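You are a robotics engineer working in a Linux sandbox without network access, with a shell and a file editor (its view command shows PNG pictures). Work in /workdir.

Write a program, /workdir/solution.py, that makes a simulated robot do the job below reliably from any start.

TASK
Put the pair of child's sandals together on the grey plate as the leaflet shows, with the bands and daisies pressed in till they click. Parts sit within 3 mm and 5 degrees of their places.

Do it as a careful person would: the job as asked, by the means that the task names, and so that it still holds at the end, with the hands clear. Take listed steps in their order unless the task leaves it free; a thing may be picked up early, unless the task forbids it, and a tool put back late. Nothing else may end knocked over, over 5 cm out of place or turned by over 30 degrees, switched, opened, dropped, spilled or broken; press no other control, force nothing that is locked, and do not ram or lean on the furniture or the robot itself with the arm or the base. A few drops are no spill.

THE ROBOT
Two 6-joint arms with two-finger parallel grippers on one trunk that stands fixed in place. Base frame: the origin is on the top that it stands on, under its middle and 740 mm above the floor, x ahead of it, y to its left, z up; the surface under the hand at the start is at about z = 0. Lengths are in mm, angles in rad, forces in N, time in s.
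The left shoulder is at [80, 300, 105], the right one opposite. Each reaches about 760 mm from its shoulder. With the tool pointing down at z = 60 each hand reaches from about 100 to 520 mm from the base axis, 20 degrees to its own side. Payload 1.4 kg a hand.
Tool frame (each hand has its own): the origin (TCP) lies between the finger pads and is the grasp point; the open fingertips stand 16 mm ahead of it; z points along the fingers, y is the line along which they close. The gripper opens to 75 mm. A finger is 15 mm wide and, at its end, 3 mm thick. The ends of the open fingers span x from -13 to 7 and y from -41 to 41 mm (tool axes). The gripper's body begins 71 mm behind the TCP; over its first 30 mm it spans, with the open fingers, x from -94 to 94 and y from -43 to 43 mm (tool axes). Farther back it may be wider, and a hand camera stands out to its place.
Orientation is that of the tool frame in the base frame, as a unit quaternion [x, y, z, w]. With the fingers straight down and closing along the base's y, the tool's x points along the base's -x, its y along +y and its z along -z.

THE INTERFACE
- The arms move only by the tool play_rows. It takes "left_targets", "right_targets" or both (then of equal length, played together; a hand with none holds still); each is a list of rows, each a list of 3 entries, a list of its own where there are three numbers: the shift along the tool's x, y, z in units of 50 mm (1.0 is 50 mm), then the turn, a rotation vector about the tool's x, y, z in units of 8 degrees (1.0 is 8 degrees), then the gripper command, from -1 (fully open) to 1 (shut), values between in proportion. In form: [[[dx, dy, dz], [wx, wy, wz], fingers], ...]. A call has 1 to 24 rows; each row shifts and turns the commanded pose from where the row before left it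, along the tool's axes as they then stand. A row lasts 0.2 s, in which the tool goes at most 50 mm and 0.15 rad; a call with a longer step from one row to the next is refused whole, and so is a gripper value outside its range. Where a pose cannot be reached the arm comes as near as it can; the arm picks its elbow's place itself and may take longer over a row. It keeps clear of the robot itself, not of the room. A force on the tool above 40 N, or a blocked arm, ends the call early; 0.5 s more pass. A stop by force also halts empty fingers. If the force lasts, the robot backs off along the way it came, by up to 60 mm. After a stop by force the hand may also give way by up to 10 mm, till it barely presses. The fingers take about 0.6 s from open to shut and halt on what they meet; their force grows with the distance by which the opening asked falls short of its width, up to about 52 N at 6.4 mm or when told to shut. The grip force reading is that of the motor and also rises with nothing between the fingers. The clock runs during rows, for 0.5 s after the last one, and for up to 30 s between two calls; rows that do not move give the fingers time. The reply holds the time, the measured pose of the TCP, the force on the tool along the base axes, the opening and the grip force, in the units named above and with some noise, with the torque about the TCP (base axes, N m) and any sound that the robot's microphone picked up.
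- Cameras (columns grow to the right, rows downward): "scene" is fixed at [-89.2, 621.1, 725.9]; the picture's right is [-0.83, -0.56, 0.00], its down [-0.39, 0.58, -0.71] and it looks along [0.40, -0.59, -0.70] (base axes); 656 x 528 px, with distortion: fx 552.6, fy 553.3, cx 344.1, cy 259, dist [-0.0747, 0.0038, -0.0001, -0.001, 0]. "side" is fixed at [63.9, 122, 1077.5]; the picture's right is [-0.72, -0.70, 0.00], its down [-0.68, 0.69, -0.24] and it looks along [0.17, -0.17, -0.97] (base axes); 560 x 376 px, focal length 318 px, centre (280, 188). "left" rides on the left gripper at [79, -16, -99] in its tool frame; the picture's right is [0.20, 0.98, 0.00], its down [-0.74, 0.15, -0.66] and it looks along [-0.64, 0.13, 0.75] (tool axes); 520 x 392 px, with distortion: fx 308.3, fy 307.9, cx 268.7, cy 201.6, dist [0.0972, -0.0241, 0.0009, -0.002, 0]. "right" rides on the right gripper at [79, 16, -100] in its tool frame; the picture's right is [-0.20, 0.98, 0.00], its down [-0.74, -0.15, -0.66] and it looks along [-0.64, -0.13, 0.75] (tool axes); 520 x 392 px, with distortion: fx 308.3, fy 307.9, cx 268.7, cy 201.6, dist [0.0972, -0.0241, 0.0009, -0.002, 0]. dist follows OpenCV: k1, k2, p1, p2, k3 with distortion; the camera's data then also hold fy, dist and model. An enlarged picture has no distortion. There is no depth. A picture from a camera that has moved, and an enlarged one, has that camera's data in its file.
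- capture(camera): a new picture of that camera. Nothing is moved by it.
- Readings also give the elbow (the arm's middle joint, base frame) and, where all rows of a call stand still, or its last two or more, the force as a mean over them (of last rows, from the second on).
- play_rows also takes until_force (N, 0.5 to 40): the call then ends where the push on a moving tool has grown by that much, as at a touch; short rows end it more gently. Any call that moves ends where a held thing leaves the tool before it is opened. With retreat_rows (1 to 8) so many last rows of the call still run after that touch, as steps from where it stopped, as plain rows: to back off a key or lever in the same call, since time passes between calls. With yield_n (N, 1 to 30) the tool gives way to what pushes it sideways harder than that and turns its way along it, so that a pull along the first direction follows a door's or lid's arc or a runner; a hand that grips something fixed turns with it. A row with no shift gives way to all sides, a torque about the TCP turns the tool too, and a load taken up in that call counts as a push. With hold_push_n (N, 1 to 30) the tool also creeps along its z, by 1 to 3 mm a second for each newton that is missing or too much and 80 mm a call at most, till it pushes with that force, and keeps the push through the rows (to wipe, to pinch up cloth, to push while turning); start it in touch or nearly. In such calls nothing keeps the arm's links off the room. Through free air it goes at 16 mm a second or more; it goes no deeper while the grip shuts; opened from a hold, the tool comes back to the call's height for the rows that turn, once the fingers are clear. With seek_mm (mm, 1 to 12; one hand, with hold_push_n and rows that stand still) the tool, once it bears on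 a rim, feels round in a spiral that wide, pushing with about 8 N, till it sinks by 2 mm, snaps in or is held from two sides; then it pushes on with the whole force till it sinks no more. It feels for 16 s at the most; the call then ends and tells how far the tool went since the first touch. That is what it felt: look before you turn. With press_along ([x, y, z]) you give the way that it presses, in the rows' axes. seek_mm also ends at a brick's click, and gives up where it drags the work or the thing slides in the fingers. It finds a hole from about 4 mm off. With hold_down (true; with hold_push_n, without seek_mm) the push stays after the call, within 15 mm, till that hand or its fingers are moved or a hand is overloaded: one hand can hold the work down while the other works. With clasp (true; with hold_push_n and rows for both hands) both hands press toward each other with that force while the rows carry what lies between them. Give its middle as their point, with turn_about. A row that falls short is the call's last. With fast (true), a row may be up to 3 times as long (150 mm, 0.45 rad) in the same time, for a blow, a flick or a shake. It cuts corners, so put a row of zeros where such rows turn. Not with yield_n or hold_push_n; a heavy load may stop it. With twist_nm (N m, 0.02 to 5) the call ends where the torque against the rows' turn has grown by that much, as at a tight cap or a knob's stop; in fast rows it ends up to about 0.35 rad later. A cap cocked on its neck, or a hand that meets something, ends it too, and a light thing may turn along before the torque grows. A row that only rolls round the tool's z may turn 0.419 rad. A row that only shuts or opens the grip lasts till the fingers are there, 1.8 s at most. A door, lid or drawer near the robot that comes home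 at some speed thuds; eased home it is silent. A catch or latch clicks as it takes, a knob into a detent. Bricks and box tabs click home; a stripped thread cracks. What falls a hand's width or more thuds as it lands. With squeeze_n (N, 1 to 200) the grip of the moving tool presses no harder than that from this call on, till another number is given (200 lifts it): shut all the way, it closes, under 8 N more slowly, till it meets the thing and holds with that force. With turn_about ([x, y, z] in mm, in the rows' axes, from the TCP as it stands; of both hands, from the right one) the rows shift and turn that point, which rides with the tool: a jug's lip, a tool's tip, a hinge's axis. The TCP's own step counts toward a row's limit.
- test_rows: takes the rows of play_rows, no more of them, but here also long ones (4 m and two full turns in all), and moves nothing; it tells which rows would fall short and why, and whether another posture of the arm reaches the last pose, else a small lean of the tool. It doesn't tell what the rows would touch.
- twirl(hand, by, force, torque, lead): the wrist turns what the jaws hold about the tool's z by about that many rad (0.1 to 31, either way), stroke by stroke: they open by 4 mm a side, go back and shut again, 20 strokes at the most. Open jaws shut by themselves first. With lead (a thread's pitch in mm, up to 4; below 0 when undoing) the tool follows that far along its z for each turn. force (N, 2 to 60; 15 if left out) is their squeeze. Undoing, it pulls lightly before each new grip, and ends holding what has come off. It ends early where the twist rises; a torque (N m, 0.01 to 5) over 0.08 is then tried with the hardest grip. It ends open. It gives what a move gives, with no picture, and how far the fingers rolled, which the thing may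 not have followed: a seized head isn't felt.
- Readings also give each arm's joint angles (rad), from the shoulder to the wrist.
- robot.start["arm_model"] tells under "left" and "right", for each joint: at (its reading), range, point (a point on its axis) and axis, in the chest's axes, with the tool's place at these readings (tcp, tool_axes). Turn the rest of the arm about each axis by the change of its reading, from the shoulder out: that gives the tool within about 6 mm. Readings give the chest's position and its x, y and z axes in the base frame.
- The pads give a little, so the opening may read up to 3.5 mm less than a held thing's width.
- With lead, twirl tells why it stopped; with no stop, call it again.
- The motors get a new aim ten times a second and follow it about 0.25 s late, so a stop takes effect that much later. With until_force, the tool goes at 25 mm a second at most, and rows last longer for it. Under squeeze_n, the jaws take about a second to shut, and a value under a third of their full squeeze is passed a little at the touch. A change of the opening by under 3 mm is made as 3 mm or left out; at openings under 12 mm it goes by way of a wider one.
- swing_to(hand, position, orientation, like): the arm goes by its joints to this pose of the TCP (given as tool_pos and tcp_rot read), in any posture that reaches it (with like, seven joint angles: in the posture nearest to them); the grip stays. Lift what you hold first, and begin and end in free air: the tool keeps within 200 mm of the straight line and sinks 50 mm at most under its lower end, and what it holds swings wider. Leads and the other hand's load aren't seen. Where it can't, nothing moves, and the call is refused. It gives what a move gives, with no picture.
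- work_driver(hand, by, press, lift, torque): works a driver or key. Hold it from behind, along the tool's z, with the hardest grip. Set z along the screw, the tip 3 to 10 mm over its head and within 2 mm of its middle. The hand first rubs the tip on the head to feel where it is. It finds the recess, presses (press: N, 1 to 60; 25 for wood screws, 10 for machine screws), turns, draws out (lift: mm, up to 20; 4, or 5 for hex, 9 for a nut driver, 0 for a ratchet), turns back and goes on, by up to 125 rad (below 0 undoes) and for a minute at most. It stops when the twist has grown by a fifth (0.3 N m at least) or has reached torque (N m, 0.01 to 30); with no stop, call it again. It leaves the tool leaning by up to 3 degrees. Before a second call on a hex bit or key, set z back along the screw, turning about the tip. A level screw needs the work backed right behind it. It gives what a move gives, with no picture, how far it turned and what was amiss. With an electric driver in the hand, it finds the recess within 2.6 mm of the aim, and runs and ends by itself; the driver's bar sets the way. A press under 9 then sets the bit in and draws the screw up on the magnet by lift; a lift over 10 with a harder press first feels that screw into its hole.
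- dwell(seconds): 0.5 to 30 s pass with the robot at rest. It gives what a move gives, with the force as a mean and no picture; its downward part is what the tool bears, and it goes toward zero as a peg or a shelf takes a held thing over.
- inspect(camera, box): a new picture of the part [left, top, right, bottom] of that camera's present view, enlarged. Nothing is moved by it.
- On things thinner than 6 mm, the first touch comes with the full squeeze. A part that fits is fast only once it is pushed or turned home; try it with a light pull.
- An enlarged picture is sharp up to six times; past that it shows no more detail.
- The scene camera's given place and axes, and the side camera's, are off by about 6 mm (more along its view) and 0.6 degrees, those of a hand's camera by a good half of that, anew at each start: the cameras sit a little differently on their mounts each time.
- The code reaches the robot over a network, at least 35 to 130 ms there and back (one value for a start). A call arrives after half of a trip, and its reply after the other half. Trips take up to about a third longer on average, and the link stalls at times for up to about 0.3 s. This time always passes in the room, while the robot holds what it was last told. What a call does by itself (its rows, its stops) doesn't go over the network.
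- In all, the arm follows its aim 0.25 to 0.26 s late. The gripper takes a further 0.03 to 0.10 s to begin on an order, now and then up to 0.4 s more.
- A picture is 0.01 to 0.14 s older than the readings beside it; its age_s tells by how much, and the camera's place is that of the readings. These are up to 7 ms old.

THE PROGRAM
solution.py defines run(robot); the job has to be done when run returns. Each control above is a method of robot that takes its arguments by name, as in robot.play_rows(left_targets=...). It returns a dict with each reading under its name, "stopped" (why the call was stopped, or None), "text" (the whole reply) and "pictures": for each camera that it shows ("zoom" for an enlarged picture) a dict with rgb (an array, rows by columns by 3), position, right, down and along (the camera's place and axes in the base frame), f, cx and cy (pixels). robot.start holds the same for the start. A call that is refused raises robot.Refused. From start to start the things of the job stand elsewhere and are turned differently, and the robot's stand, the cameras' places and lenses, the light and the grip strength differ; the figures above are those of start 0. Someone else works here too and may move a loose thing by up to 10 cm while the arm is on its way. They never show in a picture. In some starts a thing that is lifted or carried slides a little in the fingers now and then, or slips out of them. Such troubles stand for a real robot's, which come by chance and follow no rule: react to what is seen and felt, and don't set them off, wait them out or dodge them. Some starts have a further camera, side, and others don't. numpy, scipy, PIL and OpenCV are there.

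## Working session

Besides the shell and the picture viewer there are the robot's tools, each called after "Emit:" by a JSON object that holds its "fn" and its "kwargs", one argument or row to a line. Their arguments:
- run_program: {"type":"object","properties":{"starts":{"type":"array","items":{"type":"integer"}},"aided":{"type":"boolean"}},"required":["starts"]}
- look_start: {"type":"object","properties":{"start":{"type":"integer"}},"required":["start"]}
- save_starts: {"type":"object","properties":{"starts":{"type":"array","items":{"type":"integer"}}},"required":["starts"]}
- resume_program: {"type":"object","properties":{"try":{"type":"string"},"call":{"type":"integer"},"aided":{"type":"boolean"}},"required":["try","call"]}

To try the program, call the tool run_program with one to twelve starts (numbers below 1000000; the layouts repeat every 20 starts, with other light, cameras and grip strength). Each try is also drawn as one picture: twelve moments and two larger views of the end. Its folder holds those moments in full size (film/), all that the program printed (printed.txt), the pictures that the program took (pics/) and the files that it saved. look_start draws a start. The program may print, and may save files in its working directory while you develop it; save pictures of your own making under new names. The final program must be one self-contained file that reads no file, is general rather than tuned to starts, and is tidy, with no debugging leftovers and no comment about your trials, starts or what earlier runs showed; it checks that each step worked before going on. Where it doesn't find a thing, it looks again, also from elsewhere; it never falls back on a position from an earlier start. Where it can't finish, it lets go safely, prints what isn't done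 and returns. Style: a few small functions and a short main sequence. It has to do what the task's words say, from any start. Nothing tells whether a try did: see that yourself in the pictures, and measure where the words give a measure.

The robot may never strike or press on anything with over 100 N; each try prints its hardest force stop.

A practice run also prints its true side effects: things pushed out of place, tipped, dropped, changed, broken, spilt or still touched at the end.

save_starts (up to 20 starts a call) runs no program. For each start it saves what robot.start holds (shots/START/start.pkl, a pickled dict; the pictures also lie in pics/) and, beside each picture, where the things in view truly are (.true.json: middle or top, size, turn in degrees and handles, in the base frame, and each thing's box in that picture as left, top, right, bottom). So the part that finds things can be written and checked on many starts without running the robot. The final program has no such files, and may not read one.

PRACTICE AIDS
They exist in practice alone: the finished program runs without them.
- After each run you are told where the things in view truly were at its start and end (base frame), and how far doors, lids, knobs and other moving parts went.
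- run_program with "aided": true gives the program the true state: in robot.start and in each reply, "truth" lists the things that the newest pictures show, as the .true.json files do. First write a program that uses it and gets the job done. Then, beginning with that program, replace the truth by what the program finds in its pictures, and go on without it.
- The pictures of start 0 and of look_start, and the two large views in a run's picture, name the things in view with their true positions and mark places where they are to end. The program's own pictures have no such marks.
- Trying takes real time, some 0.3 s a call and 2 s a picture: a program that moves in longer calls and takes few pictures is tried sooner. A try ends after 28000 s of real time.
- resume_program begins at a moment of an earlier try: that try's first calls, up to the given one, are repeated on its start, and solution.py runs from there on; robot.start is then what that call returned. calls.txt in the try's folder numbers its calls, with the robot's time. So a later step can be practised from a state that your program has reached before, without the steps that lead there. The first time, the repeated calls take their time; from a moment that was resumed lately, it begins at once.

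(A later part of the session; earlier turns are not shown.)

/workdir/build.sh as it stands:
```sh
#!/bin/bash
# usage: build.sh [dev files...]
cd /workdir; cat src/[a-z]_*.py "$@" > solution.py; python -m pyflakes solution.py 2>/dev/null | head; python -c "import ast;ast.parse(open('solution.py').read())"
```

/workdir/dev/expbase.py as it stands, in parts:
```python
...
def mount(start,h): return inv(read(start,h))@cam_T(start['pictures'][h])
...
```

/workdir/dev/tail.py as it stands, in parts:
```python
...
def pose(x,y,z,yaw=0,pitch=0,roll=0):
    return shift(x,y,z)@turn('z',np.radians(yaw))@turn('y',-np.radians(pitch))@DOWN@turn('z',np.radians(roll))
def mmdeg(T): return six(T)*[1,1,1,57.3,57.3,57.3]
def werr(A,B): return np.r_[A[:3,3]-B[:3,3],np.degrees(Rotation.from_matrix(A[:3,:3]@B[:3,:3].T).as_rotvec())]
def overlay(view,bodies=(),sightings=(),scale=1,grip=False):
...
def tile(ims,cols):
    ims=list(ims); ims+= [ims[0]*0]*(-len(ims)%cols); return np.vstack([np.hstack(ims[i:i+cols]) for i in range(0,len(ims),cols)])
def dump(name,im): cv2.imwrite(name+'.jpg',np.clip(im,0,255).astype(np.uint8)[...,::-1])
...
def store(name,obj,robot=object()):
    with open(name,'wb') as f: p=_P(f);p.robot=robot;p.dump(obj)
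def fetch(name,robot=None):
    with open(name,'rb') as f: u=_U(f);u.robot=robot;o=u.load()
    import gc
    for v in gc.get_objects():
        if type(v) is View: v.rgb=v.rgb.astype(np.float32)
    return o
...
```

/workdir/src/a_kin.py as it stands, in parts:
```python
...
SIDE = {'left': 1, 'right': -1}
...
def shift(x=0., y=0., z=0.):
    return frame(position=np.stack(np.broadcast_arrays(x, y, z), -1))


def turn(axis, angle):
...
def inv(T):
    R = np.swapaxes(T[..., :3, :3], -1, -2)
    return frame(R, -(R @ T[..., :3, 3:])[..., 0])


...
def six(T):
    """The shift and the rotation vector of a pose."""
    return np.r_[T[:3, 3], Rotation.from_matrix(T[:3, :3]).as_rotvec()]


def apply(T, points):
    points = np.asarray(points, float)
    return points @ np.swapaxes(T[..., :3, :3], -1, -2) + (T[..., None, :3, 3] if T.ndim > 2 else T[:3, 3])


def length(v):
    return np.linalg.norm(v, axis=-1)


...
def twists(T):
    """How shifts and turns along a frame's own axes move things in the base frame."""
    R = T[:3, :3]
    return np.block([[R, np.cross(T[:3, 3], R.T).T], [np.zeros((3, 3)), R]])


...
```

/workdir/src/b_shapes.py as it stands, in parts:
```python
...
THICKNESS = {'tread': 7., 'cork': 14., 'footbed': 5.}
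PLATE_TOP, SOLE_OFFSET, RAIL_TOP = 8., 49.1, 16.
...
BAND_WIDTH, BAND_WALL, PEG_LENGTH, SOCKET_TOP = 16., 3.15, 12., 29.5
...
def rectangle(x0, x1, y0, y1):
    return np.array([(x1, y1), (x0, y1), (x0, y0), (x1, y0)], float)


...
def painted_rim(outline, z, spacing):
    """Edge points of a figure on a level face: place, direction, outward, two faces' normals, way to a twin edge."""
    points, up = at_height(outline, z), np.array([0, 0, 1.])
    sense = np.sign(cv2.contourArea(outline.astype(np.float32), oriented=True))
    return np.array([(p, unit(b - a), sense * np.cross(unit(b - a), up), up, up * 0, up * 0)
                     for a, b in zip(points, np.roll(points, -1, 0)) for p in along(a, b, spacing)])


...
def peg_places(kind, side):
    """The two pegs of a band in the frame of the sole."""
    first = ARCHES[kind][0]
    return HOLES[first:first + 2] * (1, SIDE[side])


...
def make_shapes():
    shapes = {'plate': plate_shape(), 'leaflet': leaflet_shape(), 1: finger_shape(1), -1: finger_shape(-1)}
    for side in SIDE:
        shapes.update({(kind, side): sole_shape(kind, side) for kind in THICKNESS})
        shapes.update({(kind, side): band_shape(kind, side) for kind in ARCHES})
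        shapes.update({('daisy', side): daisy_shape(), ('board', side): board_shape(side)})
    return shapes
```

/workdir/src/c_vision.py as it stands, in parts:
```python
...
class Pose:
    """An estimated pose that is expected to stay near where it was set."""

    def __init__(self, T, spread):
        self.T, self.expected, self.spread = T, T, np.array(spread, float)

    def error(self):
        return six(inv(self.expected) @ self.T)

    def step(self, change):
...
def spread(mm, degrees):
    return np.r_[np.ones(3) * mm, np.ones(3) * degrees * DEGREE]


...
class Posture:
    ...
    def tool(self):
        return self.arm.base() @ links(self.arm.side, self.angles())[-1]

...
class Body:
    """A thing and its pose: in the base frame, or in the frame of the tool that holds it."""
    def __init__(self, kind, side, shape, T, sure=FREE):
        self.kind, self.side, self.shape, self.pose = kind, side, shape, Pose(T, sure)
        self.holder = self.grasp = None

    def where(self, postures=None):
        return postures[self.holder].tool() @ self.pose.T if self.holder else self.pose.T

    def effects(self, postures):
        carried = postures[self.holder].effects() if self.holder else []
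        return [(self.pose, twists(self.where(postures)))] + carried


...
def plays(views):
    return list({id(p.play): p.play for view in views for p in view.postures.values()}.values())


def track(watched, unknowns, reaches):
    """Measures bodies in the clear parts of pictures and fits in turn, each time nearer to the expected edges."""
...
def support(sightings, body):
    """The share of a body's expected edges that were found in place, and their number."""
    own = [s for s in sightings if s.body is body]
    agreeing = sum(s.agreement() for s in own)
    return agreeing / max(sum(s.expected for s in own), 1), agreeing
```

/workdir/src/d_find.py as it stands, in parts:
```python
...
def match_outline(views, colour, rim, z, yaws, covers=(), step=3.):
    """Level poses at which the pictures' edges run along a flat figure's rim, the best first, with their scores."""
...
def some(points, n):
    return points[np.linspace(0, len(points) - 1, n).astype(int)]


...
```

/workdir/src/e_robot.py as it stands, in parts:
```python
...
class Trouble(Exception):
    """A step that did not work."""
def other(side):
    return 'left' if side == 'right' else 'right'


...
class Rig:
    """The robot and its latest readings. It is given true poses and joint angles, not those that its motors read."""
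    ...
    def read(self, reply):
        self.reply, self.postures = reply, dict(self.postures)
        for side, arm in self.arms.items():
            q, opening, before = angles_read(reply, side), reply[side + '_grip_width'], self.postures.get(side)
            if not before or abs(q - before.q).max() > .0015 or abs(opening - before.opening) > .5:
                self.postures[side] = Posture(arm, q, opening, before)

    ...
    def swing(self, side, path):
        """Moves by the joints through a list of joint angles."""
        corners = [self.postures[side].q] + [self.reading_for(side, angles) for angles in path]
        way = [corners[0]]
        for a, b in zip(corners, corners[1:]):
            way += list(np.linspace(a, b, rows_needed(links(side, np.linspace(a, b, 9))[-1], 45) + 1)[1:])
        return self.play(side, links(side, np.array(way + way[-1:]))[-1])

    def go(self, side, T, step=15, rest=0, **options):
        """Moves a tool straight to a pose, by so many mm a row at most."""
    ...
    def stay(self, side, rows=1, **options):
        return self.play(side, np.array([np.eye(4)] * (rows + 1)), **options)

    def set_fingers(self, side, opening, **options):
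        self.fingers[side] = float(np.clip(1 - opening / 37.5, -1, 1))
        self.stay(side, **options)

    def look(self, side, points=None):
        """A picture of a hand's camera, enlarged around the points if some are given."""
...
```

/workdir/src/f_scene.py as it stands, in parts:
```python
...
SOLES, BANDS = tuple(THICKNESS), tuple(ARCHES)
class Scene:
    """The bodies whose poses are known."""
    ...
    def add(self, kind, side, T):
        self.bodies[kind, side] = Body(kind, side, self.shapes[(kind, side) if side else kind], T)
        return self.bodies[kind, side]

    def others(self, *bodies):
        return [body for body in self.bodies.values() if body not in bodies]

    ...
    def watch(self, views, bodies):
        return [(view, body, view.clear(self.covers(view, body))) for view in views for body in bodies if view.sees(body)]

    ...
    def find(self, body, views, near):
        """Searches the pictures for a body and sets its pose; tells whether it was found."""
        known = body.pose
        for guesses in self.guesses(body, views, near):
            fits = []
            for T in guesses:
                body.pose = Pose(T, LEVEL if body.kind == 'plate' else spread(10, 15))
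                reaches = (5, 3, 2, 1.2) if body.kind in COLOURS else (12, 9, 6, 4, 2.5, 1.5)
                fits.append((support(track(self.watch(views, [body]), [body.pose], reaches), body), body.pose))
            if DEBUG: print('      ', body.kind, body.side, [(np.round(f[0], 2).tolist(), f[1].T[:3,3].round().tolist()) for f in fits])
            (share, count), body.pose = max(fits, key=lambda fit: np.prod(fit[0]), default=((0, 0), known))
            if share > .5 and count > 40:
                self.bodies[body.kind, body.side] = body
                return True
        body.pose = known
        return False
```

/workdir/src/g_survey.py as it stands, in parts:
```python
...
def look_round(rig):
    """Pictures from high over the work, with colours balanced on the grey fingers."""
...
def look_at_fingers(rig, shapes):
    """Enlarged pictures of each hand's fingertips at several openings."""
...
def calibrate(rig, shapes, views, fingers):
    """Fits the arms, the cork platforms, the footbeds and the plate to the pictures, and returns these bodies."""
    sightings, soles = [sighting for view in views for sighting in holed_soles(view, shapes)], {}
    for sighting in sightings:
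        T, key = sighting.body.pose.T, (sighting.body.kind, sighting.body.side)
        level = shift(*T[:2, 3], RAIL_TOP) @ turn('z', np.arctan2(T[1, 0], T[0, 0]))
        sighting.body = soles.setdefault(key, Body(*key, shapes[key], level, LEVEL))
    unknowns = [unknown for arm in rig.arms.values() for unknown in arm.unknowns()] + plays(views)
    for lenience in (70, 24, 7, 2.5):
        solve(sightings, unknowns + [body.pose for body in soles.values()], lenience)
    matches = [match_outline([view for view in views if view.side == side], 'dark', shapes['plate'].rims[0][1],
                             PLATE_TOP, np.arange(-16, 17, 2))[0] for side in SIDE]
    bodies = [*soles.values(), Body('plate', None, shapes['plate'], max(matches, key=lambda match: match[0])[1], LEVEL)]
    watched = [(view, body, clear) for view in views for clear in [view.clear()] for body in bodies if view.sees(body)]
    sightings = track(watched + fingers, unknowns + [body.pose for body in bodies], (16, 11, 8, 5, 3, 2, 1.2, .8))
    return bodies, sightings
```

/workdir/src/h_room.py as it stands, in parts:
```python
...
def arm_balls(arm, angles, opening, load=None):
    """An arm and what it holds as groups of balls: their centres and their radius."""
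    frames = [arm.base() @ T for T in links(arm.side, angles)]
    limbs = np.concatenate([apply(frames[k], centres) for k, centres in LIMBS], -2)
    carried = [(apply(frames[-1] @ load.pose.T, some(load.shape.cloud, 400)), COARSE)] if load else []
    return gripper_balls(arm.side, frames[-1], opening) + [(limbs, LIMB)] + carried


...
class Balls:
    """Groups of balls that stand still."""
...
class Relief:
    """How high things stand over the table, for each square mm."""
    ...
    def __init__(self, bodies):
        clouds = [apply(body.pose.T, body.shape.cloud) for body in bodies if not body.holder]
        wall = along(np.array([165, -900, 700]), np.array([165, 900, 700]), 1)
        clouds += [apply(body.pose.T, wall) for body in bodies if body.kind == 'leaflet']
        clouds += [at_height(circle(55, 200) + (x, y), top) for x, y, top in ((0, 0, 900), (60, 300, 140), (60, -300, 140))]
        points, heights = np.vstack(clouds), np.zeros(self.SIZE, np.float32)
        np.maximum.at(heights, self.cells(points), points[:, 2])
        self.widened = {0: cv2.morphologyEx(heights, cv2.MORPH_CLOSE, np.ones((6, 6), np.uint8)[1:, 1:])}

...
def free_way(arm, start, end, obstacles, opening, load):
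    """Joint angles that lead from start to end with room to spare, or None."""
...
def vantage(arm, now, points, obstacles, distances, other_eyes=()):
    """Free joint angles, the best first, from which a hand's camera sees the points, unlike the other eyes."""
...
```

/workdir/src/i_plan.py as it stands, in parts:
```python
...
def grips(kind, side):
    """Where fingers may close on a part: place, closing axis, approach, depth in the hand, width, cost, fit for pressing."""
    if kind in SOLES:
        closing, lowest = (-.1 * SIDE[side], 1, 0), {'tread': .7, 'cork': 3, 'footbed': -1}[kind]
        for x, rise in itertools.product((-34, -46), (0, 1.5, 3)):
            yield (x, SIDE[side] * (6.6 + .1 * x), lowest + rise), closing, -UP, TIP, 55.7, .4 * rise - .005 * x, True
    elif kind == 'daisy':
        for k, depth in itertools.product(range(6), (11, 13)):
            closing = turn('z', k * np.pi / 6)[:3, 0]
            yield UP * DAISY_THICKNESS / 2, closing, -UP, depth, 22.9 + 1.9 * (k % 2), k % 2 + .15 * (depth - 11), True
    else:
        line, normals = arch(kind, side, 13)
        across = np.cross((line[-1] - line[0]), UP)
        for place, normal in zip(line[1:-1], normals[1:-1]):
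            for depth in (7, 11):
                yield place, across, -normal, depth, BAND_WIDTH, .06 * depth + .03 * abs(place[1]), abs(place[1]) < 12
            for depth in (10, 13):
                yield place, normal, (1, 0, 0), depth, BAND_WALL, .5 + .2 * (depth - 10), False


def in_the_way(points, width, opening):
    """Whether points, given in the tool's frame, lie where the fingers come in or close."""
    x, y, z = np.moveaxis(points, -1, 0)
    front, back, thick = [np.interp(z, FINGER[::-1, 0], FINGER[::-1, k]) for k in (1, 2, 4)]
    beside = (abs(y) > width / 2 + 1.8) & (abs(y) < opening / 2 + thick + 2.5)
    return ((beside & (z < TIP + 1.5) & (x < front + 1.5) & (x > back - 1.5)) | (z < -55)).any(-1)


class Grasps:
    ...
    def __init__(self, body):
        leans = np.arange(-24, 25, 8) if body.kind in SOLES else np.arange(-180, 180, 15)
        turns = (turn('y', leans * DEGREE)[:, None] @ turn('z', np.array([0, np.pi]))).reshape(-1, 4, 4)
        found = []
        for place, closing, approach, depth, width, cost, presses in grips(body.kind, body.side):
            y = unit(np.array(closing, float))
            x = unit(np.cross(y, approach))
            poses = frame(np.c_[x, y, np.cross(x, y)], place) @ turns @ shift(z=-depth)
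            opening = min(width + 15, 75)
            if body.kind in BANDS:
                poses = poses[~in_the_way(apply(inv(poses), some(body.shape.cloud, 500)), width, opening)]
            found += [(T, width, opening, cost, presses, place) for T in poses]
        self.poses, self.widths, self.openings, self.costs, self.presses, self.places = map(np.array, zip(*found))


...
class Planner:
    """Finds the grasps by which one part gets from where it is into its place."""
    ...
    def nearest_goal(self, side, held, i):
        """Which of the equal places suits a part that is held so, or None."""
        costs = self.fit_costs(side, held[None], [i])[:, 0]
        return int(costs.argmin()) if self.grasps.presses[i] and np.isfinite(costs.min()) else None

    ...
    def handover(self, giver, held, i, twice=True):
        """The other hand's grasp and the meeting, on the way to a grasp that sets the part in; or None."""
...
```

```bash
cd /workdir && python - <<'E'
import re
p='src/i_plan.py';s=open(p).read()
s=s.replace("""            for depth in (10, 13):
                yield place, normal, (1, 0, 0), depth, BAND_WALL, .5 + .2 * (depth - 10), False
""","""            for depth, skew in itertools.product((11, 14), (0, -.2, .2)):
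                yield place, normal + (skew, 0, 0), (1, 0, 0), depth, BAND_WALL, .05 * depth + 5 * abs(skew), False
""")
s=s.replace("""    beside = (abs(y) > width / 2 + 1.8) & (abs(y) < opening / 2 + thick + 2.5)
""","""    beside = (abs(y) > max(width / 2 + 1.8, 6.5)) & (abs(y) < opening / 2 + thick + 2.5)
""")
s=s.replace("opening = min(width + 15, 75)","opening = np.clip(width + 15, 21, 75)")
open(p,'w').write(s)
E
cd dev; python v8.py 0 toe left; python v8.py 0 instep left; (python v7.py 0 1 2 3 4 5 7 8 9 > /tmp/a.txt 2>&1 &  python v7.py 10 11 12 13 14 15 16 17 18 19 > /tmp/b.txt 2>&1; wait; cat /tmp/a.txt /tmp/b.txt)
```

```text
[573.17 272.02   9.63 -37.9   86.08  24.11] lowest 0.3404195004108246 leaflet [547.  -18.    4.5   0.    0.    0. ]
1427 grasps 391 pinch fit {'left': np.int64(32), 'right': np.int64(56)}
left reach 55 unfolded 55
  free 12 pinch 12
    1380 0.99 3.15 [-3.87 29.77  6.79] [ 0.87 -0.07  0.5 ] 29 ho 690 0.1 room 37 of 56
    958 1.0 3.15 [-2.18 16.82 18.9 ] [ 0.97 -0.24  0.09] 22 ho 649 0.0 room 2 of 56
    983 1.18 3.15 [-2.18 16.82 18.9 ] [ 0.97 -0.24  0.09] 22 ho 646 0.0 room 4 of 56
    966 1.77 3.15 [-2.18 16.82 18.9 ] [ 0.95 -0.18  0.27] 22 ho 646 0.0 room 3 of 56
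    529 1.84 3.15 [  2.18 -16.82  18.9 ] [ 0.95 -0.31  0.09] 26 ho None 0.0 room 0 of 56
    994 1.92 3.15 [-2.18 16.82 18.9 ] [ 0.95 -0.18  0.27] 22 ho 646 0.0 room 5 of 56
    557 1.99 3.15 [  2.18 -16.82  18.9 ] [ 0.95 -0.31  0.09] 26 ho None 0.0 room 0 of 56
    1402 1.99 3.15 [-3.87 29.77  6.79] [0.85 0.1  0.52] 28 ho 597 0.0 room 28 of 56
right reach 0 unfolded 0
  free 0 pinch 0
[565.03 380.78   8.85  -8.07 -89.35  -8.56] lowest 0.6700171057926188 leaflet [547.  -18.    4.5   0.    0.    0. ]
1851 grasps 827 pinch fit {'left': np.int64(36), 'right': np.int64(36)}
left reach 116 unfolded 116
  free 115 pinch 115
    357 0.72 3.15 [ -0.06 -28.55  20.56] [-0.97 -0.01 -0.26] 15 ho 916 0.1 room 20 of 36
    1252 0.73 3.15 [ 0.04 19.76 38.47] [-0.97  0.19 -0.17] 15 ho None 0.0 room 0 of 36
    1395 0.74 3.15 [ 0.06 26.03 30.3 ] [-0.97  0.11 -0.23] 15 ho 713 0.0 room 10 of 36
    97 0.74 3.15 [ -0.06 -26.96  10.65] [-0.97  0.09 -0.24] 15 ho 873 0.0 room 29 of 36
    496 0.74 3.15 [ -0.06 -26.03  30.3 ] [-0.97 -0.11 -0.23] 15 ho 1035 0.0 room 9 of 36
    1107 0.75 3.15 [ 0.02 10.65 43.9 ] [-0.97  0.24 -0.09] 15 ho None 0.0 room 0 of 36
    642 0.81 3.15 [ -0.04 -19.76  38.47] [-0.97 -0.19 -0.17] 15 ho None 0.0 room 0 of 36
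    1540 0.82 3.15 [ 0.06 28.55 20.56] [-0.97  0.01 -0.26] 15 ho 916 0.0 room 20 of 36
right reach 0 unfolded 0
  free 0 pinch 0
0 3 trL3>0 trR0>0 coL0>0 coR0>0 foL0>0 foR0>0 inLP15*>15 inRP3*>45 miL15>15 miR1>0 toLP29*>15 toRP10*>39 daL16>15 daR3>0
1 2 trL0>0 trR0>0 coL0>0 coR0>0 foL0>0 foR0>0 inLP13*>35 inRP0*>15 miL15>15 miR13>15 toLP22*>39 toR15>15 daL18>15 daR17>15
2 2 trL0>0 trR4>0 coL8>8 coR0>0 foL0>0 foR0>0 inLP2*>15 inRP14*>15 miLP0*>15 miRP14*>27 toL1>0 toR0>0 daL16>15 daR2>0
3 2 trL11>8 trR5>8 coL0>0 coR8>8 foL0>0 foR8>8 inLP21*>20 inRP15*>5 miL0>0 miR29>30 toL43**>15 toR15>15 daL2>0 daR16>15
4 2 trR6>0 trR9>8 coL0>0 coR0>0 foL0>0 foR0>0 inLP15*>10 inR0>0 miL15>15 miR0>0 toL15>15 toRP8*>15 daL14>15 daR2>0
5 2 trL8>0 trR7>0 coL0>0 coR0>0 foL8>8 foR0>0 inLP13*>10 inRP19*>20 miL15>15 miR0>0 toLP30*>0 toRP41*>30 daR2>0 daR1>0
7 2 trL0>0 trL8>0 coL0>0 coR0>0 foL0>0 foR0>0 inLP30*>25 inR10**>15 miLP6*>27 miR30>30 toLP23*>39 toR15>15 daL2>0 daR16>15
8 2 trL0>0 trR0>0 coL0>0 coR0>0 foL0>0 foR0>0 inLP15*>15 inRP33*>35 miLP15*>15 miR14>15 toLP22*>39 toR15>15 daL3>0 daR17>15
9 2 trL0>0 trL1>0 coL0>0 coR0>0 foL0>0 foR0>0 inLP16*>25 inR15>15 miLP3*>15 miR14>15 toLP23*>39 toR15>15 daL30*>15 daR1>0
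10 3 trL5>0 trR16 down[164, -53, 0, -94] L>8 coL0>0 coR0>0 foL0>0 foR0>0 inLP7*>20 inRP29*>30 miL15>15 miR14>15 toL22>30 toR15>15 daL16>15 daR8>45
11 2 trL0>0 trL17>0 coL8>8 coR8>8 foL0>0 foR0>0 inLP13*>15 inRP16*>15 miLP16*>15 miRP16*>18 toL0>0 toRP8*>15 daL14>30 daR2>0
12 2 trR5>0 trR0>0 coL0>0 coR0>0 foL8>8 foR0>0 inLP23*>20 inRP21*>30 miL15>15 miR0>0 toL15>15 toR0>0 daL17>15 daR2>0
13 2 trL0>0 trR0>0 coL8>8 coR0>0 foL0>0 foR8>8 inL1>0 inRP15*>15 miL1>0 miR14>15 toe NO GRASP REACHES IT toRP22*>39 daL2>0 daR2>0
14 2 trL7>0 trL12>0 coL8>8 coR8>8 foL0>0 foR8>8 inL1>0 inR46>0 miLP15*>12 miR0>0 toLP30*>15 toR0>0 daL17>15 daR1>0
15 2 trL0>0 trL8>8 coL0>0 coR8>8 foL0>0 foR8>8 inLP22*>30 inRP15*>20 miL0>0 miR30>30 toL1>0 toRP23*>24 daL5>45 daR31>30
16 2 trL0>0 trL14>0 coL0>0 coR0>0 foL0>0 foR0>0 inLP15*>20 inRP18*>10 miLP1*>30 miR16>15 toLP21*>39 toRP41**>15 daL3>0 daR16>15
17 2 trL0>0 trL0>0 coL0>0 coR8>8 foL0>0 foR8>8 inLP19*>35 inRP14*>5 miL1>0 miR15>15 toLP20*>39 toRP8*>0 daL2>0 daR41>15
18 2 trL0>0 trR0>0 coL0>0 coR0>0 foL0>0 foR0>0 inL16>15 inRP20*>20 miLP6*>15 miR0>0 toRP22*>39 toR0>0 daL13>15 daR3>0
19 2 trL0>0 trL8>8 coL0>0 coR8>8 foL0>0 foR8>8 inLP23*>45 inRP13*>10 miL1>0 miR30>30 toLP9*>39 toR15>15 daL3>0 daL16>15
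```

```bash
cd /workdir && python - <<'E'
p='src/c_vision.py';s=open(p).read()
s=s.replace('''        self.holder = self.grasp = None

    def where(self, postures=None):
        return postures[self.holder].tool() @ self.pose.T if self.holder else self.pose.T

    def effects(self, postures):
        carried = postures[self.holder].effects() if self.holder else []
        return [(self.pose, twists(self.where(postures)))] + carried
''','''        self.holder, self.grasp, self.seat = None, None, np.eye(4)

    def where(self, postures=None):
        return (postures[self.holder].tool() if self.holder else np.eye(4)) @ self.pose.T @ self.seat

    def effects(self, postures):
        carried = postures[self.holder].effects() if self.holder else []
        return [(self.pose, twists(self.where(postures) @ inv(self.seat)))] + carried
''')
s=s.replace('''    def __init__(self, T, spread):
        self.T, self.expected, self.spread = T, T, np.array(spread, float)
''','''    def __init__(self, T, spread):
        self.set(T, spread)

    def set(self, T, spread):
        self.T, self.expected, self.spread = T, T, np.array(spread, float)
''')
open(p,'w').write(s)
p='src/h_room.py';s=open(p).read()
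s=s.replace("clouds = [apply(body.pose.T, body.shape.cloud) for body in bodies if not body.holder]","clouds = [apply(body.where(), body.shape.cloud) for body in bodies if not body.holder]")
open(p,'w').write(s)
p='src/f_scene.py';s=open(p).read()
s=s.replace("""f[1].T[:3,3].round().tolist()) for f in fits])\n""","""f[1].T[:3,3].round().tolist()) for f in fits])  #D\n""")
open(p,'w').write(s)
p='src/g_survey.py';s=open(p).read()
s=s.replace("""    sightings = track(watched + fingers, unknowns + [body.pose for body in bodies], (16, 11, 8, 5, 3, 2, 1.2, .8))
    return bodies, sightings
""","""    track(watched + fingers, unknowns + [body.pose for body in bodies], (16, 11, 8, 5, 3, 2, 1.2, .8))
    return bodies


def find_leaflet(views):
    \"\"\"The pose of the leaflet, from its lower edge.\"\"\"
    edge = painted_rim(rectangle(0, 1, -210, 210), 0, 5)
    matches = match_outline(views, 'pale', edge[edge[:, 2, 0] < -.5], 0, np.arange(-9, 10, 1.5))
    return next(T for _, T in matches if T[0, 3] > 430) @ shift(z=4.5)


def survey(rig):
    \"\"\"Looks over the table and finds what lies on it.\"\"\"
    shapes, views = make_shapes(), look_round(rig)
    scene = Scene(shapes, calibrate(rig, shapes, views, look_at_fingers(rig, shapes)))
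    scene.add('leaflet', None, find_leaflet(views))
    for side in SIDE:
        scene.add('board', side, scene.bodies['cork', side].pose.T)
    for kind, side in itertools.product(('tread',) + BANDS + ('daisy',), SIDE):
        near = scene.bodies['board', side].pose.T @ shift(170)
        scene.find(Body(kind, side, shapes[kind, side], near), views, near[:3, 3])
    return scene
""")
open(p,'w').write(s)
E
cat > src/j_job.py <<'E'


# ---------------------------------------------------------------- handling the parts

PARKED = np.array([-.5, -.3, 1.9, 1.4, 1.57, 0])
STEADY, LYING, HELD = spread((3, 3, .8), (.3, .3, 1.5)), spread(4, 4), spread(2.5, 3)


def seat(kind, side):
    """Where a part belongs: a tread on the plate, a daisy on the toe band, the others on the tread."""
    if kind in BANDS:
        return shift(*peg_places(kind, side).mean(0), sum(THICKNESS.values()))
    return {'tread': shift(y=SIDE[side] * SOLE_OFFSET), 'cork': shift(z=THICKNESS['tread']),
            'footbed': shift(z=THICKNESS['tread'] + THICKNESS['cork']), 'daisy': shift(z=SOCKET_TOP)}[kind]


class Hands:
    """Moves and looks that take account of everything on the table."""

    def __init__(self, rig, scene):
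        self.rig, self.scene = rig, scene

    def load(self, side):
        return next((body for body in self.scene.bodies.values() if body.holder == side), None)

    def where(self, body):
        return body.where(self.rig.postures)

    def obstacles(self, side, later=()):
        """The things on the table and the other arm, as it stands and at tool poses that it is to take later."""
        away = self.rig.postures[other(side)]
        stances = [away.angles()] + [away.arm.angles(T) for T in later]
        arms = [Balls(arm_balls(away.arm, angles, away.opening, self.load(other(side)))) for angles in stances]
        return [Relief(self.scene.others())] + arms

    def check(self, stopped):
        if stopped:
            raise Trouble(f'a move was stopped: {stopped}')

    def travel(self, side, angles):
        posture = self.rig.postures[side]
        if length(angles - posture.angles()) > .05:
            way = free_way(posture.arm, posture.angles(), angles, self.obstacles(side), posture.opening, self.load(side))
            if not way:
                raise Trouble('there is no free way')
            self.check(self.rig.swing(side, way))

    def park(self, side):
        self.travel(side, PARKED)

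    def bring(self, side, T):
        self.travel(side, self.rig.arms[side].angles(T))

    def observe(self, side, points, distances, other_eyes=(), later=()):
        """Brings a hand's camera to where it sees the points; tells whether there is such a place."""
        posture, obstacles = self.rig.postures[side], self.obstacles(side, later)
        for angles in itertools.islice(vantage(posture.arm, posture.angles(), points, obstacles, distances, other_eyes), 4):
            way = free_way(posture.arm, posture.angles(), angles, obstacles[:2], 75, None)
            if way:
                self.rig.fingers[side] = -1.
                self.check(self.rig.swing(side, way))
                return True
        return False

    def eye(self, side):
        return (self.rig.tool(side) @ self.rig.arms[side].mount.T)[:3, 3]

    def pictures(self, sides, body, margin=10):
        """Pictures of a body and of what is near it."""
        points = apply(self.where(body), some(body.shape.cloud, 100))
        points = (points[:, None] + margin * np.vstack([np.eye(3), -np.eye(3)])).reshape(-1, 3)
        return [self.rig.look(side, points) for side in sides]

    def refine(self, views, body, base=None, sure=HELD, reaches=(6, 4, 2.5, 1.5, 1)):
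        """Fits a body, and the work that it is to go on, to pictures; returns the share of its edges that agree."""
        bodies = [body] + [one for one in self.scene.others(body) if base and one.pose is base.pose]
        body.pose.set(body.pose.T, sure)
        if base:
            base.pose.set(base.pose.T, STEADY)
        unknowns = [one.pose for one in (body, base) if one] + plays(views)
        before = [one.where(views[0].postures) for one in bodies]  #D
        sightings = track(self.scene.watch(views, bodies), unknowns, reaches)
        dbg_refine(views, bodies, before, sightings)  #D
        return support(sightings, body)[0]

    def grip(self, side, body, grasps, i):
        """Shuts the fingers on a body."""
        self.rig.set_fingers(side, 0)
        self.rig.stay(side)
        dbg('grip', side, 'width', self.rig.opening(side), 'for', grasps.widths[i], 'force', self.rig.reply[side + '_grip_force'])  #D
        if abs(self.rig.opening(side) - grasps.widths[i] + 1) > 6:
            self.rig.set_fingers(side, grasps.openings[i])
            raise Trouble('the fingers missed it')
        body.holder, body.grasp, body.pose = side, i, Pose(inv(grasps.poses[i]), HELD)

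    def let_go(self, side, opening):
        """Opens the fingers and draws them back."""
        self.rig.set_fingers(side, opening)
        self.rig.go(side, self.rig.tool(side) @ shift(z=-STAND_OFF - 5))

    def close_in(self, side, body, grasps, i, cameras):
        """Comes to a grasp in stages, with a look before each."""
        for back, sure in ((14, LYING), (0, HELD)):
            self.rig.stay(side)
            if self.refine(self.pictures(cameras, body), body, sure=sure) < .45:
                raise Trouble('it is not where it was')
            target = self.where(body) @ grasps.poses[i] @ shift(z=-back)
            stopped = self.rig.go(side, target, 6, 1, until_force=12)
            dbg('close_in', back, werr(self.rig.tool(side), target), stopped)  #D

    def pick(self, body, grasps, side, i):
        self.park(other(side))
        self.rig.set_fingers(side, grasps.openings[i])
        self.bring(side, body.pose.T @ grasps.poses[i] @ shift(z=-STAND_OFF))
        self.close_in(side, body, grasps, i, [side])
        self.grip(side, body, grasps, i)
        self.check(self.rig.go(side, shift(z=32) @ self.rig.tool(side), 8, 1))
        self.look_in_hand(body, [side])

    def look_in_hand(self, body, cameras):
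        if self.refine(self.pictures(cameras, body), body, sure=spread(4, 8)) < .45:
            raise Trouble('it is not in the hand as it should be')

    def hand_over(self, body, grasps, j, meeting):
        giver, taker, opening = body.holder, other(body.holder), grasps.openings[body.grasp]
        self.park(taker)
        self.bring(giver, meeting @ inv(body.pose.T))
        self.rig.set_fingers(taker, grasps.openings[j])
        self.bring(taker, self.where(body) @ grasps.poses[j] @ shift(z=-STAND_OFF - 10))
        self.close_in(taker, body, grasps, j, SIDE)
        self.grip(taker, body, grasps, j)
        self.let_go(giver, opening)
        self.look_in_hand(body, SIDE)

    def base_of(self, body):
        return self.scene.bodies[{'tread': ('plate', None), 'daisy': ('toe', body.side)}.get(body.kind, ('tread', body.side))]

    def set_in(self, body, grasps, k):
        side, base, entry = body.holder, self.base_of(body), ENTRY[body.kind]
        place = seat(body.kind, body.side) @ turn('z', k * 2 * np.pi / SYMMETRY[body.kind])

        def tool_at(height):
            return base.where() @ place @ shift(z=height) @ inv(body.pose.T)

        def miss():
            return six(inv(base.where() @ place) @ self.where(body))

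        self.park(other(side))
        self.bring(side, tool_at(entry + 24))
        points = np.vstack([apply(base.where() @ place @ shift(z=height), some(body.shape.cloud, 30)) for height in (2, entry + 8)])
        far = 1.2 * body.shape.radius
        seen = self.observe(other(side), points, (100 + far, 170 + far), [self.eye(side)], [tool_at(0), tool_at(0) @ shift(z=-STAND_OFF)])
        cameras = SIDE if seen else [side]
        for height in (entry + 10, entry + 3, None):
            self.rig.stay(side)
            self.refine(self.pictures(cameras, body, 25), body, base)
            dbg('miss', miss() * (1, 1, 1, 57.3, 57.3, 57.3))  #D
            if height:
                self.check(self.rig.go(side, tool_at(height), 4, 1))
        stopped = self.rig.go(side, tool_at(-2), 2, 1, until_force=10)
        dbg('in', miss() * (1, 1, 1, 57.3, 57.3, 57.3), self.rig.reply['text'][:0], stopped, self.rig.reply[side + '_ft_force'])  #D
        dbg_text(self.rig.reply)  #D
        if body.kind not in SOLES:
            self.rig.stay(side, 10, hold_push_n=25, press_along=list(-self.rig.tool(side)[2, :3]))
            dbg('pressed', miss() * (1, 1, 1, 57.3, 57.3, 57.3), self.rig.reply[side + '_ft_force'])  #D
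            dbg_text(self.rig.reply)  #D
        self.refine(self.pictures(cameras, body, 25), body, base)
        dbg('miss', miss() * (1, 1, 1, 57.3, 57.3, 57.3))  #D
        body.pose, body.holder = Pose(self.where(body), HELD), None
        self.let_go(side, grasps.openings[body.grasp] - 5)
        self.rig.stay(side)
        self.refine(self.pictures(cameras, body, 25), body, base)
        dbg('left at', miss() * (1, 1, 1, 57.3, 57.3, 57.3))  #D
        if body.kind in ('cork', 'footbed'):
            body.pose, body.seat = base.pose, place

    def assemble(self, kind, side):
        body = self.scene.bodies[kind, side]
        plan = Planner(self.rig, body, self.base_of(body).where() @ seat(kind, side), Relief(self.scene.others(body)))
        self.pick(body, plan.grasps, *plan.pick())
        for _ in range(3):
            k = plan.nearest_goal(body.holder, inv(body.pose.T), body.grasp)
            if k is not None:
                return self.set_in(body, plan.grasps, k)
            self.hand_over(body, plan.grasps, *plan.handover(body.holder, inv(body.pose.T), body.grasp))
E
cat > dev/devrun.py <<'E'


import json,traceback
LOG=dict(n=0,pic=0,last=0,verbose=1)
def dbg(*a): print(f"[{LOG['n']}]",*a)
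def dbg_text(r):
    t=[l for l in r['text'].split('\n') if not any(l.startswith(k) for k in ('left_','right_','chest','clock'))]
    dbg('TEXT',t,{k:v for k,v in r.items() if not k.startswith(('left_','right_','chest','clock','text','pictures','truth','stopped'))})
def dbg_refine(views,bodies,before,S):
    LOG['pic']+=1
    dbg(' refine',LOG['pic'],' | '.join('%s %.2f/%d %s'%(b.kind,*support(S,b),np.round(werr(b.where(views[0].postures),T),1).tolist() if i<2 else '') for i,(b,T) in enumerate(zip(bodies,before))))
    dump('r%03d'%LOG['pic'],tile([cv2.resize(overlay(v,bodies,S),(520,392),interpolation=cv2.INTER_AREA) for v in views],len(views)))
class Counted:
    def __init__(s,r): s.r=r;s.start=r.start;s.Refused=r.Refused
    def __getattr__(s,k):
        def f(**kw):
            LOG['n']+=1
            if k not in('capture','inspect'): LOG['last']=LOG['n']
            return getattr(s.r,k)(**kw)
        return f
def checkpoint(hands,tag):
    store(f"cp{LOG['last']}.pkl",hands,hands.rig.robot);print('== checkpoint',LOG['last'],tag,'t=%.0f'%hands.rig.reply['clock'])
def begin(robot):
    robot=Counted(robot);cfg=json.load(open('/workdir/dev/cfg.json'))
    if cfg.get('cp') and robot.start['clock']>1:
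        hands=fetch('/workdir/runs/%s/cp%d.pkl'%tuple(cfg['cp']),robot);LOG['n']=LOG['last']=cfg['cp'][1];hands.rig.read(robot.start)
        shapes=hands.scene.shapes=make_shapes()
        for k,b in hands.scene.bodies.items(): b.shape=shapes[k if k[1] else k[0]]
    else:
        rig=Rig(robot);hands=Hands(rig,survey(rig))
    return hands,cfg
def run(robot):
    hands,cfg=begin(robot)
    steps=list(itertools.product(SOLES+BANDS+('daisy',),SIDE))
    for n in range(cfg.get('first',0),cfg.get('last',14)):
        checkpoint(hands,(n,steps[n]))
        try: hands.assemble(*steps[n])
        except Exception: traceback.print_exc(file=sys.stdout,limit=-3);dbg_text(hands.rig.reply);break
    else: checkpoint(hands,'end')
E
echo '{"last":2}' > dev/cfg.json; ./build.sh dev/tail.py dev/devrun.py
```

```text
(no output)
```

Emit:
{"fn": "run_program", "kwargs": {
  "starts": [0]
}}

```text
start 0: the program ran to its end; ended at 112 s after 74 calls; force stops 0; side effects: none; picture: runs/015_start0/film.png
truly, at the start (base frame, mm): sandal assembly plate middle [310.0, -40.0, 8.0], turned -90.0 degrees; left sandal tread middle [277.0, 95.0, 25.0], turned 23.0 degrees; left cork platform middle [301.0, 240.0, 23.0], turned 5.0 degrees; left footbed middle [293.0, 340.0, 19.0], turned 5.0 degrees; right sandal tread middle [285.0, -170.0, 29.0], turned 142.0 degrees; right cork platform middle [303.0, -322.0, 23.0], turned 0.0 degrees; right footbed middle [303.0, -422.0, 19.0], turned 0.0 degrees; instep band middle [553.0, 379.0, 8.0], turned -93.0 degrees; middle band middle [487.0, 151.0, 32.0], turned 5.0 degrees; left toe band middle [585.0, 272.0, 8.0], turned 119.0 degrees; daisy stud middle [434.0, 274.0, 15.0], turned -36.0 degrees; instep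 band middle [485.0, -379.0, 19.0], turned -74.0 degrees; middle band middle [481.0, -218.0, 32.0], turned 0.0 degrees; right toe band middle [563.0, -312.0, 8.0], turned 92.0 degrees; daisy stud middle [439.0, -245.0, 15.0], turned -131.0 degrees; right sandal parts board middle [345.0, -323.0, 11.0], turned -90.0 degrees
truly, at the end (base frame, mm): sandal assembly plate middle [310.0, -40.0, 8.0], turned -90.0 degrees; left sandal tread middle [278.0, 95.0, 25.0], turned 23.0 degrees; left cork platform middle [301.0, 240.0, 23.0], turned 5.0 degrees; left footbed middle [293.0, 340.0, 19.0], turned 5.0 degrees; right sandal tread middle [285.0, -170.0, 29.0], turned 142.0 degrees; right cork platform middle [303.0, -322.0, 23.0], turned 0.0 degrees; right footbed middle [303.0, -422.0, 19.0], turned 0.0 degrees; instep band middle [553.0, 379.0, 8.0], turned -93.0 degrees; middle band middle [487.0, 151.0, 32.0], turned 5.0 degrees; left toe band middle [585.0, 272.0, 8.0], turned 119.0 degrees; daisy stud middle [434.0, 274.0, 15.0], turned -36.0 degrees; instep band middle [485.0, -379.0, 19.0], turned -74.0 degrees; middle band middle [481.0, -218.0, 32.0], turned 0.0 degrees; right toe band middle [563.0, -312.0, 8.0], turned 92.0 degrees; daisy stud middle [439.0, -245.0, 15.0], turned -131.0 degrees; left sandal parts board middle [343.0, 244.0, 11.0], turned -85.0 degrees
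== checkpoint 61 (0, ('tread', 'left')) t=78
[67]  refine 1 tread 0.98/125 [-0.2, -0.2, 0.5, 0.1, 0.1, 0.0]
[68] close_in 14 [-0.44 -1.08 -1.31  0.11 -0.05  0.06] None
[70]  refine 2 tread 0.99/126 [-0.5, -0.4, -0.5, -0.0, 0.1, -0.1]
[71] close_in 0 [ 0.39  0.82 -0.54 -0.   -0.25  0.54] None
[73] grip left width 46.6 for 55.7 force 50.5
Traceback (most recent call last):
  File "solution.py", line 1622, in assemble
    self.pick(body, plan.grasps, *plan.pick())
    ~~~~~~~~~^^^^^^^^^^^^^^^^^^^^^^^^^^^^^^^^^
  File "solution.py", line 1558, in pick
    self.grip(side, body, grasps, i)
    ~~~~~~~~~^^^^^^^^^^^^^^^^^^^^^^^
  File "solution.py", line 1535, in grip
    raise Trouble('the fingers missed it')
<run_path>.Trouble: the fingers missed it
[74] TEXT ["left joints allow a turn about the tool's z of: [3.491, -0.698]"] {"left joints allow a turn about the tool's z of": [3.491, -0.698]}
```

View /workdir/runs/015_start0/film.png

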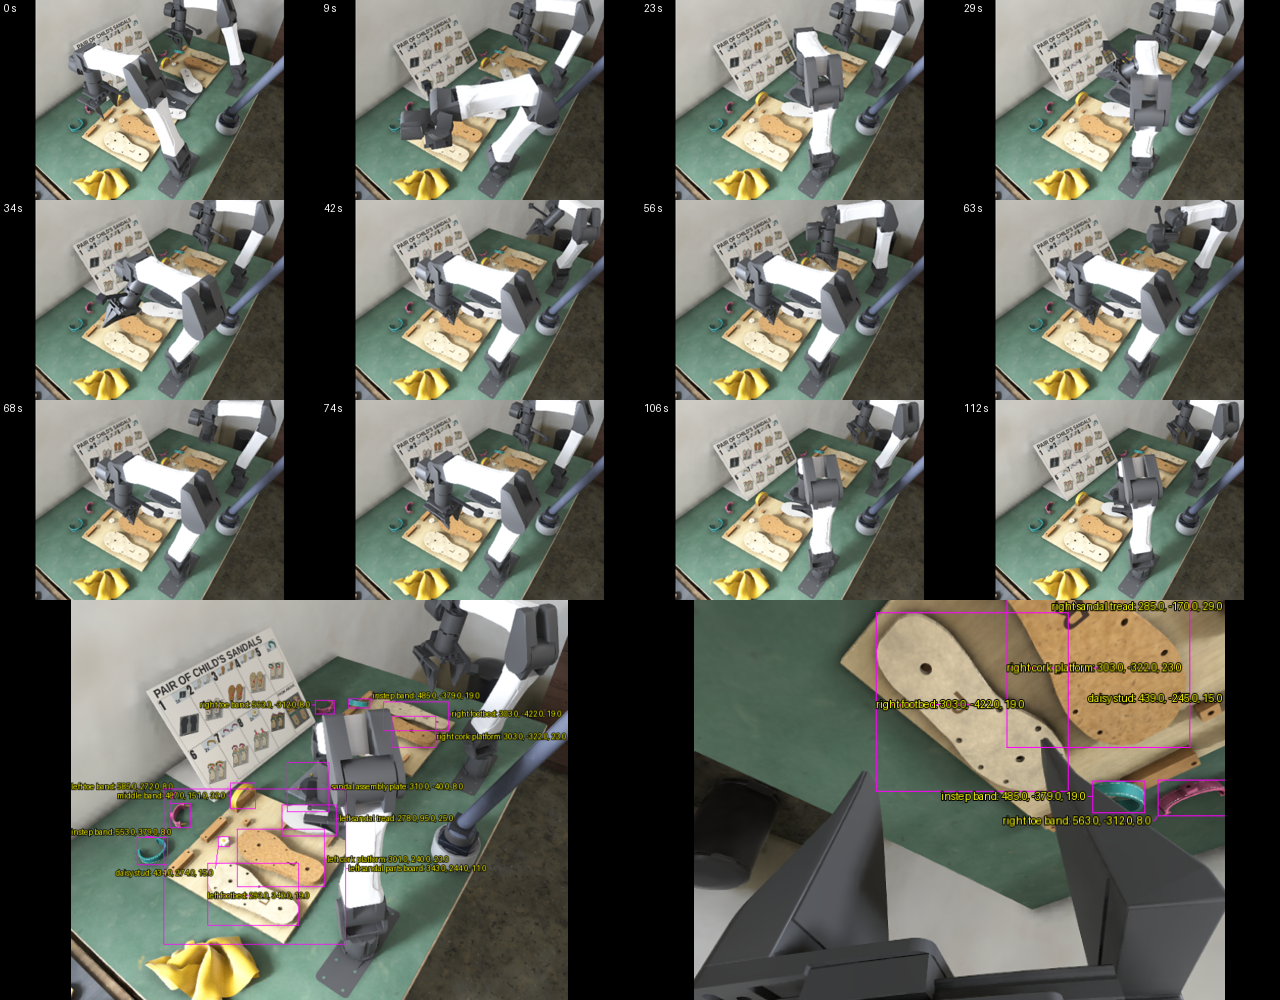

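```bash
cd /workdir/runs/015_start0; tail -14 calls.txt | cut -c1-250; ls . pics | tail -30; python -c "
import cv2,numpy as np
cv2.imwrite('/workdir/pics/m.png',np.hstack([cv2.imread('r001.jpg'),cv2.imread('r002.jpg')]))"
```

```text
61 77.8 s play_rows
62 77.8 s inspect
63 100.7 s play_rows
64 101.7 s play_rows
65 103.8 s play_rows
66 104.5 s play_rows
67 104.6 s inspect
68 106.4 s play_rows
69 107.2 s play_rows
70 107.3 s inspect
71 108.7 s play_rows
72 110.2 s play_rows
73 111.0 s play_rows
74 112.0 s play_rows
045_right.json
045_right.png
048_right.json
048_right.png
050_right.json
050_right.png
053_right.json
053_right.png
055_right.json
055_right.png
058_right.json
058_right.png
060_right.json
060_right.png
062_zoom.json
062_zoom.png
065_zoom.json
065_zoom.png
067_zoom.json
067_zoom.png
069_zoom.json
069_zoom.png
071_zoom.json
071_zoom.png
073_zoom.json
073_zoom.png
079_zoom.json
079_zoom.png
083_zoom.json
083_zoom.png
```

View /workdir/pics/m.png

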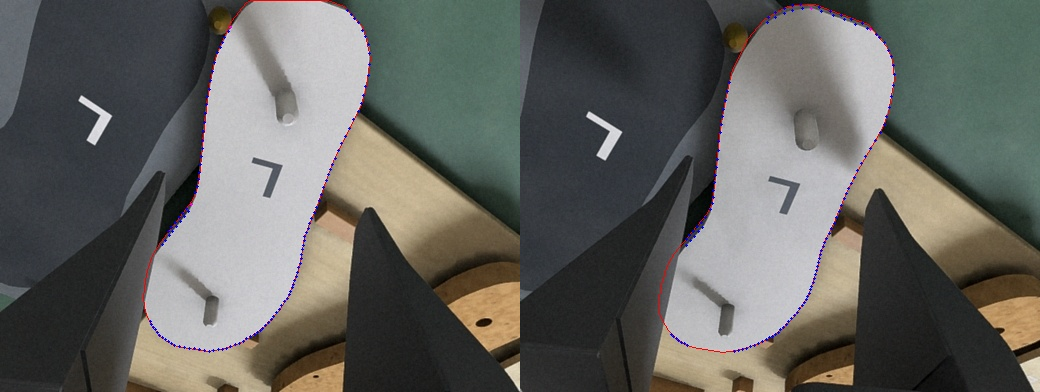

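```bash
cd /workdir && cat > dev/e5.py <<'E'
def run(robot):
    hands,cfg=begin(robot);rig=hands.rig;rig.read(robot.start)
    body=hands.scene.bodies['tread','left'];rig.fingers['left']=1
    print(rig.opening('left'))
    tips=apply(rig.tool('left'),[(0,30,16),(0,-30,16),(15,0,16),(-15,0,0)])
    ims=[overlay(rig.look('left',tips),[body],grip=True)]
    body.holder='left';body.pose=Pose(inv(rig.tool('left'))@body.pose.T,HELD)
    rig.go('left',shift(z=40)@rig.tool('left'),8,2);print(rig.opening('left'))
    tips=apply(rig.tool('left'),[(0,30,16),(0,-30,16),(15,0,16),(-15,0,0)])
    hands.observe('right',tips,(120,170),[hands.eye('left')]);rig.stay('right')
    hands.refine(hands.pictures(SIDE,body),body)
    print(mmdeg(inv(body.pose.T)))
    ims+=[overlay(rig.look(s,tips),[body],grip=True) for s in SIDE]
    for f in (55,52,49,46,43):
        rig.set_fingers('left',f) if f<0 else None
    dump('a',tile(ims,3))
E
echo '{"last":2,"cp":["015_start0",61]}' > dev/cfg.json; ./build.sh dev/tail.py dev/devrun.py dev/e5.py
```

```text
(no output)
```

Emit:
{"fn": "resume_program", "kwargs": {
  "try": "runs/015_start0",
  "call": 73
}}

```text
start 0: the program ran to its end; ended at 115 s after 7 calls; force stops 0; side effects: sandal tread l is still touched; picture: runs/016_start0/film.png
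truly, at the start (base frame, mm): sandal assembly plate middle [310.0, -40.0, 8.0], turned -90.0 degrees; left sandal tread middle [277.0, 95.0, 25.0], turned 23.0 degrees; left cork platform middle [301.0, 240.0, 23.0], turned 5.0 degrees; left footbed middle [293.0, 340.0, 19.0], turned 5.0 degrees; right sandal tread middle [285.0, -170.0, 29.0], turned 142.0 degrees; right cork platform middle [303.0, -322.0, 23.0], turned 0.0 degrees; right footbed middle [303.0, -422.0, 19.0], turned 0.0 degrees; instep band middle [553.0, 379.0, 8.0], turned -93.0 degrees; middle band middle [487.0, 151.0, 32.0], turned 5.0 degrees; left toe band middle [585.0, 272.0, 8.0], turned 119.0 degrees; daisy stud middle [434.0, 274.0, 15.0], turned -36.0 degrees; instep band middle [485.0, -379.0, 19.0], turned -74.0 degrees; middle band middle [481.0, -218.0, 32.0], turned 0.0 degrees; right toe band middle [563.0, -312.0, 8.0], turned 92.0 degrees; daisy stud middle [439.0, -245.0, 15.0], turned -131.0 degrees; right sandal parts board middle [345.0, -323.0, 11.0], turned -90.0 degrees
truly, at the end (base frame, mm): sandal assembly plate middle [310.0, -40.0, 8.0], turned -90.0 degrees; left sandal tread middle [279.0, 94.0, 63.0], turned 23.0 degrees; left cork platform middle [301.0, 240.0, 23.0], turned 5.0 degrees; left footbed middle [293.0, 340.0, 19.0], turned 5.0 degrees; right sandal tread middle [285.0, -170.0, 29.0], turned 142.0 degrees; right cork platform middle [303.0, -322.0, 23.0], turned 0.0 degrees; right footbed middle [303.0, -422.0, 19.0], turned 0.0 degrees; instep band middle [553.0, 379.0, 8.0], turned -93.0 degrees; middle band middle [487.0, 151.0, 32.0], turned 5.0 degrees; left toe band middle [585.0, 272.0, 8.0], turned 119.0 degrees; daisy stud middle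 [434.0, 274.0, 15.0], turned -36.0 degrees; instep band middle [485.0, -379.0, 19.0], turned -74.0 degrees; middle band middle [481.0, -218.0, 32.0], turned 0.0 degrees; right toe band middle [563.0, -312.0, 8.0], turned 92.0 degrees; daisy stud middle [439.0, -245.0, 15.0], turned -131.0 degrees; left sandal parts board middle [343.0, 244.0, 11.0], turned -85.0 degrees
46.6
46.6
[66]  refine 1 tread 0.51/39 [3.2, -3.4, -0.6, 1.4, -2.0, -2.0]
[ -47.95    5.16   18.43   12.48 -177.33    0.32]
```

```bash
cd /workdir/runs/016_start0; cat calls.txt | tail -9; python -c "
import cv2,numpy as np
a=cv2.imread('a.jpg');b=cv2.imread('r001.jpg');b=np.hstack([b,b[:,:520]*0])
cv2.imwrite('/workdir/pics/m.png',np.vstack([a,b]))"
```

```text
72 110.2 s play_rows
73 111.0 s play_rows
74 111.8 s inspect
75 113.8 s play_rows
76 114.8 s play_rows
77 114.8 s inspect
78 114.9 s inspect
79 115.0 s inspect
80 115.1 s inspect
```

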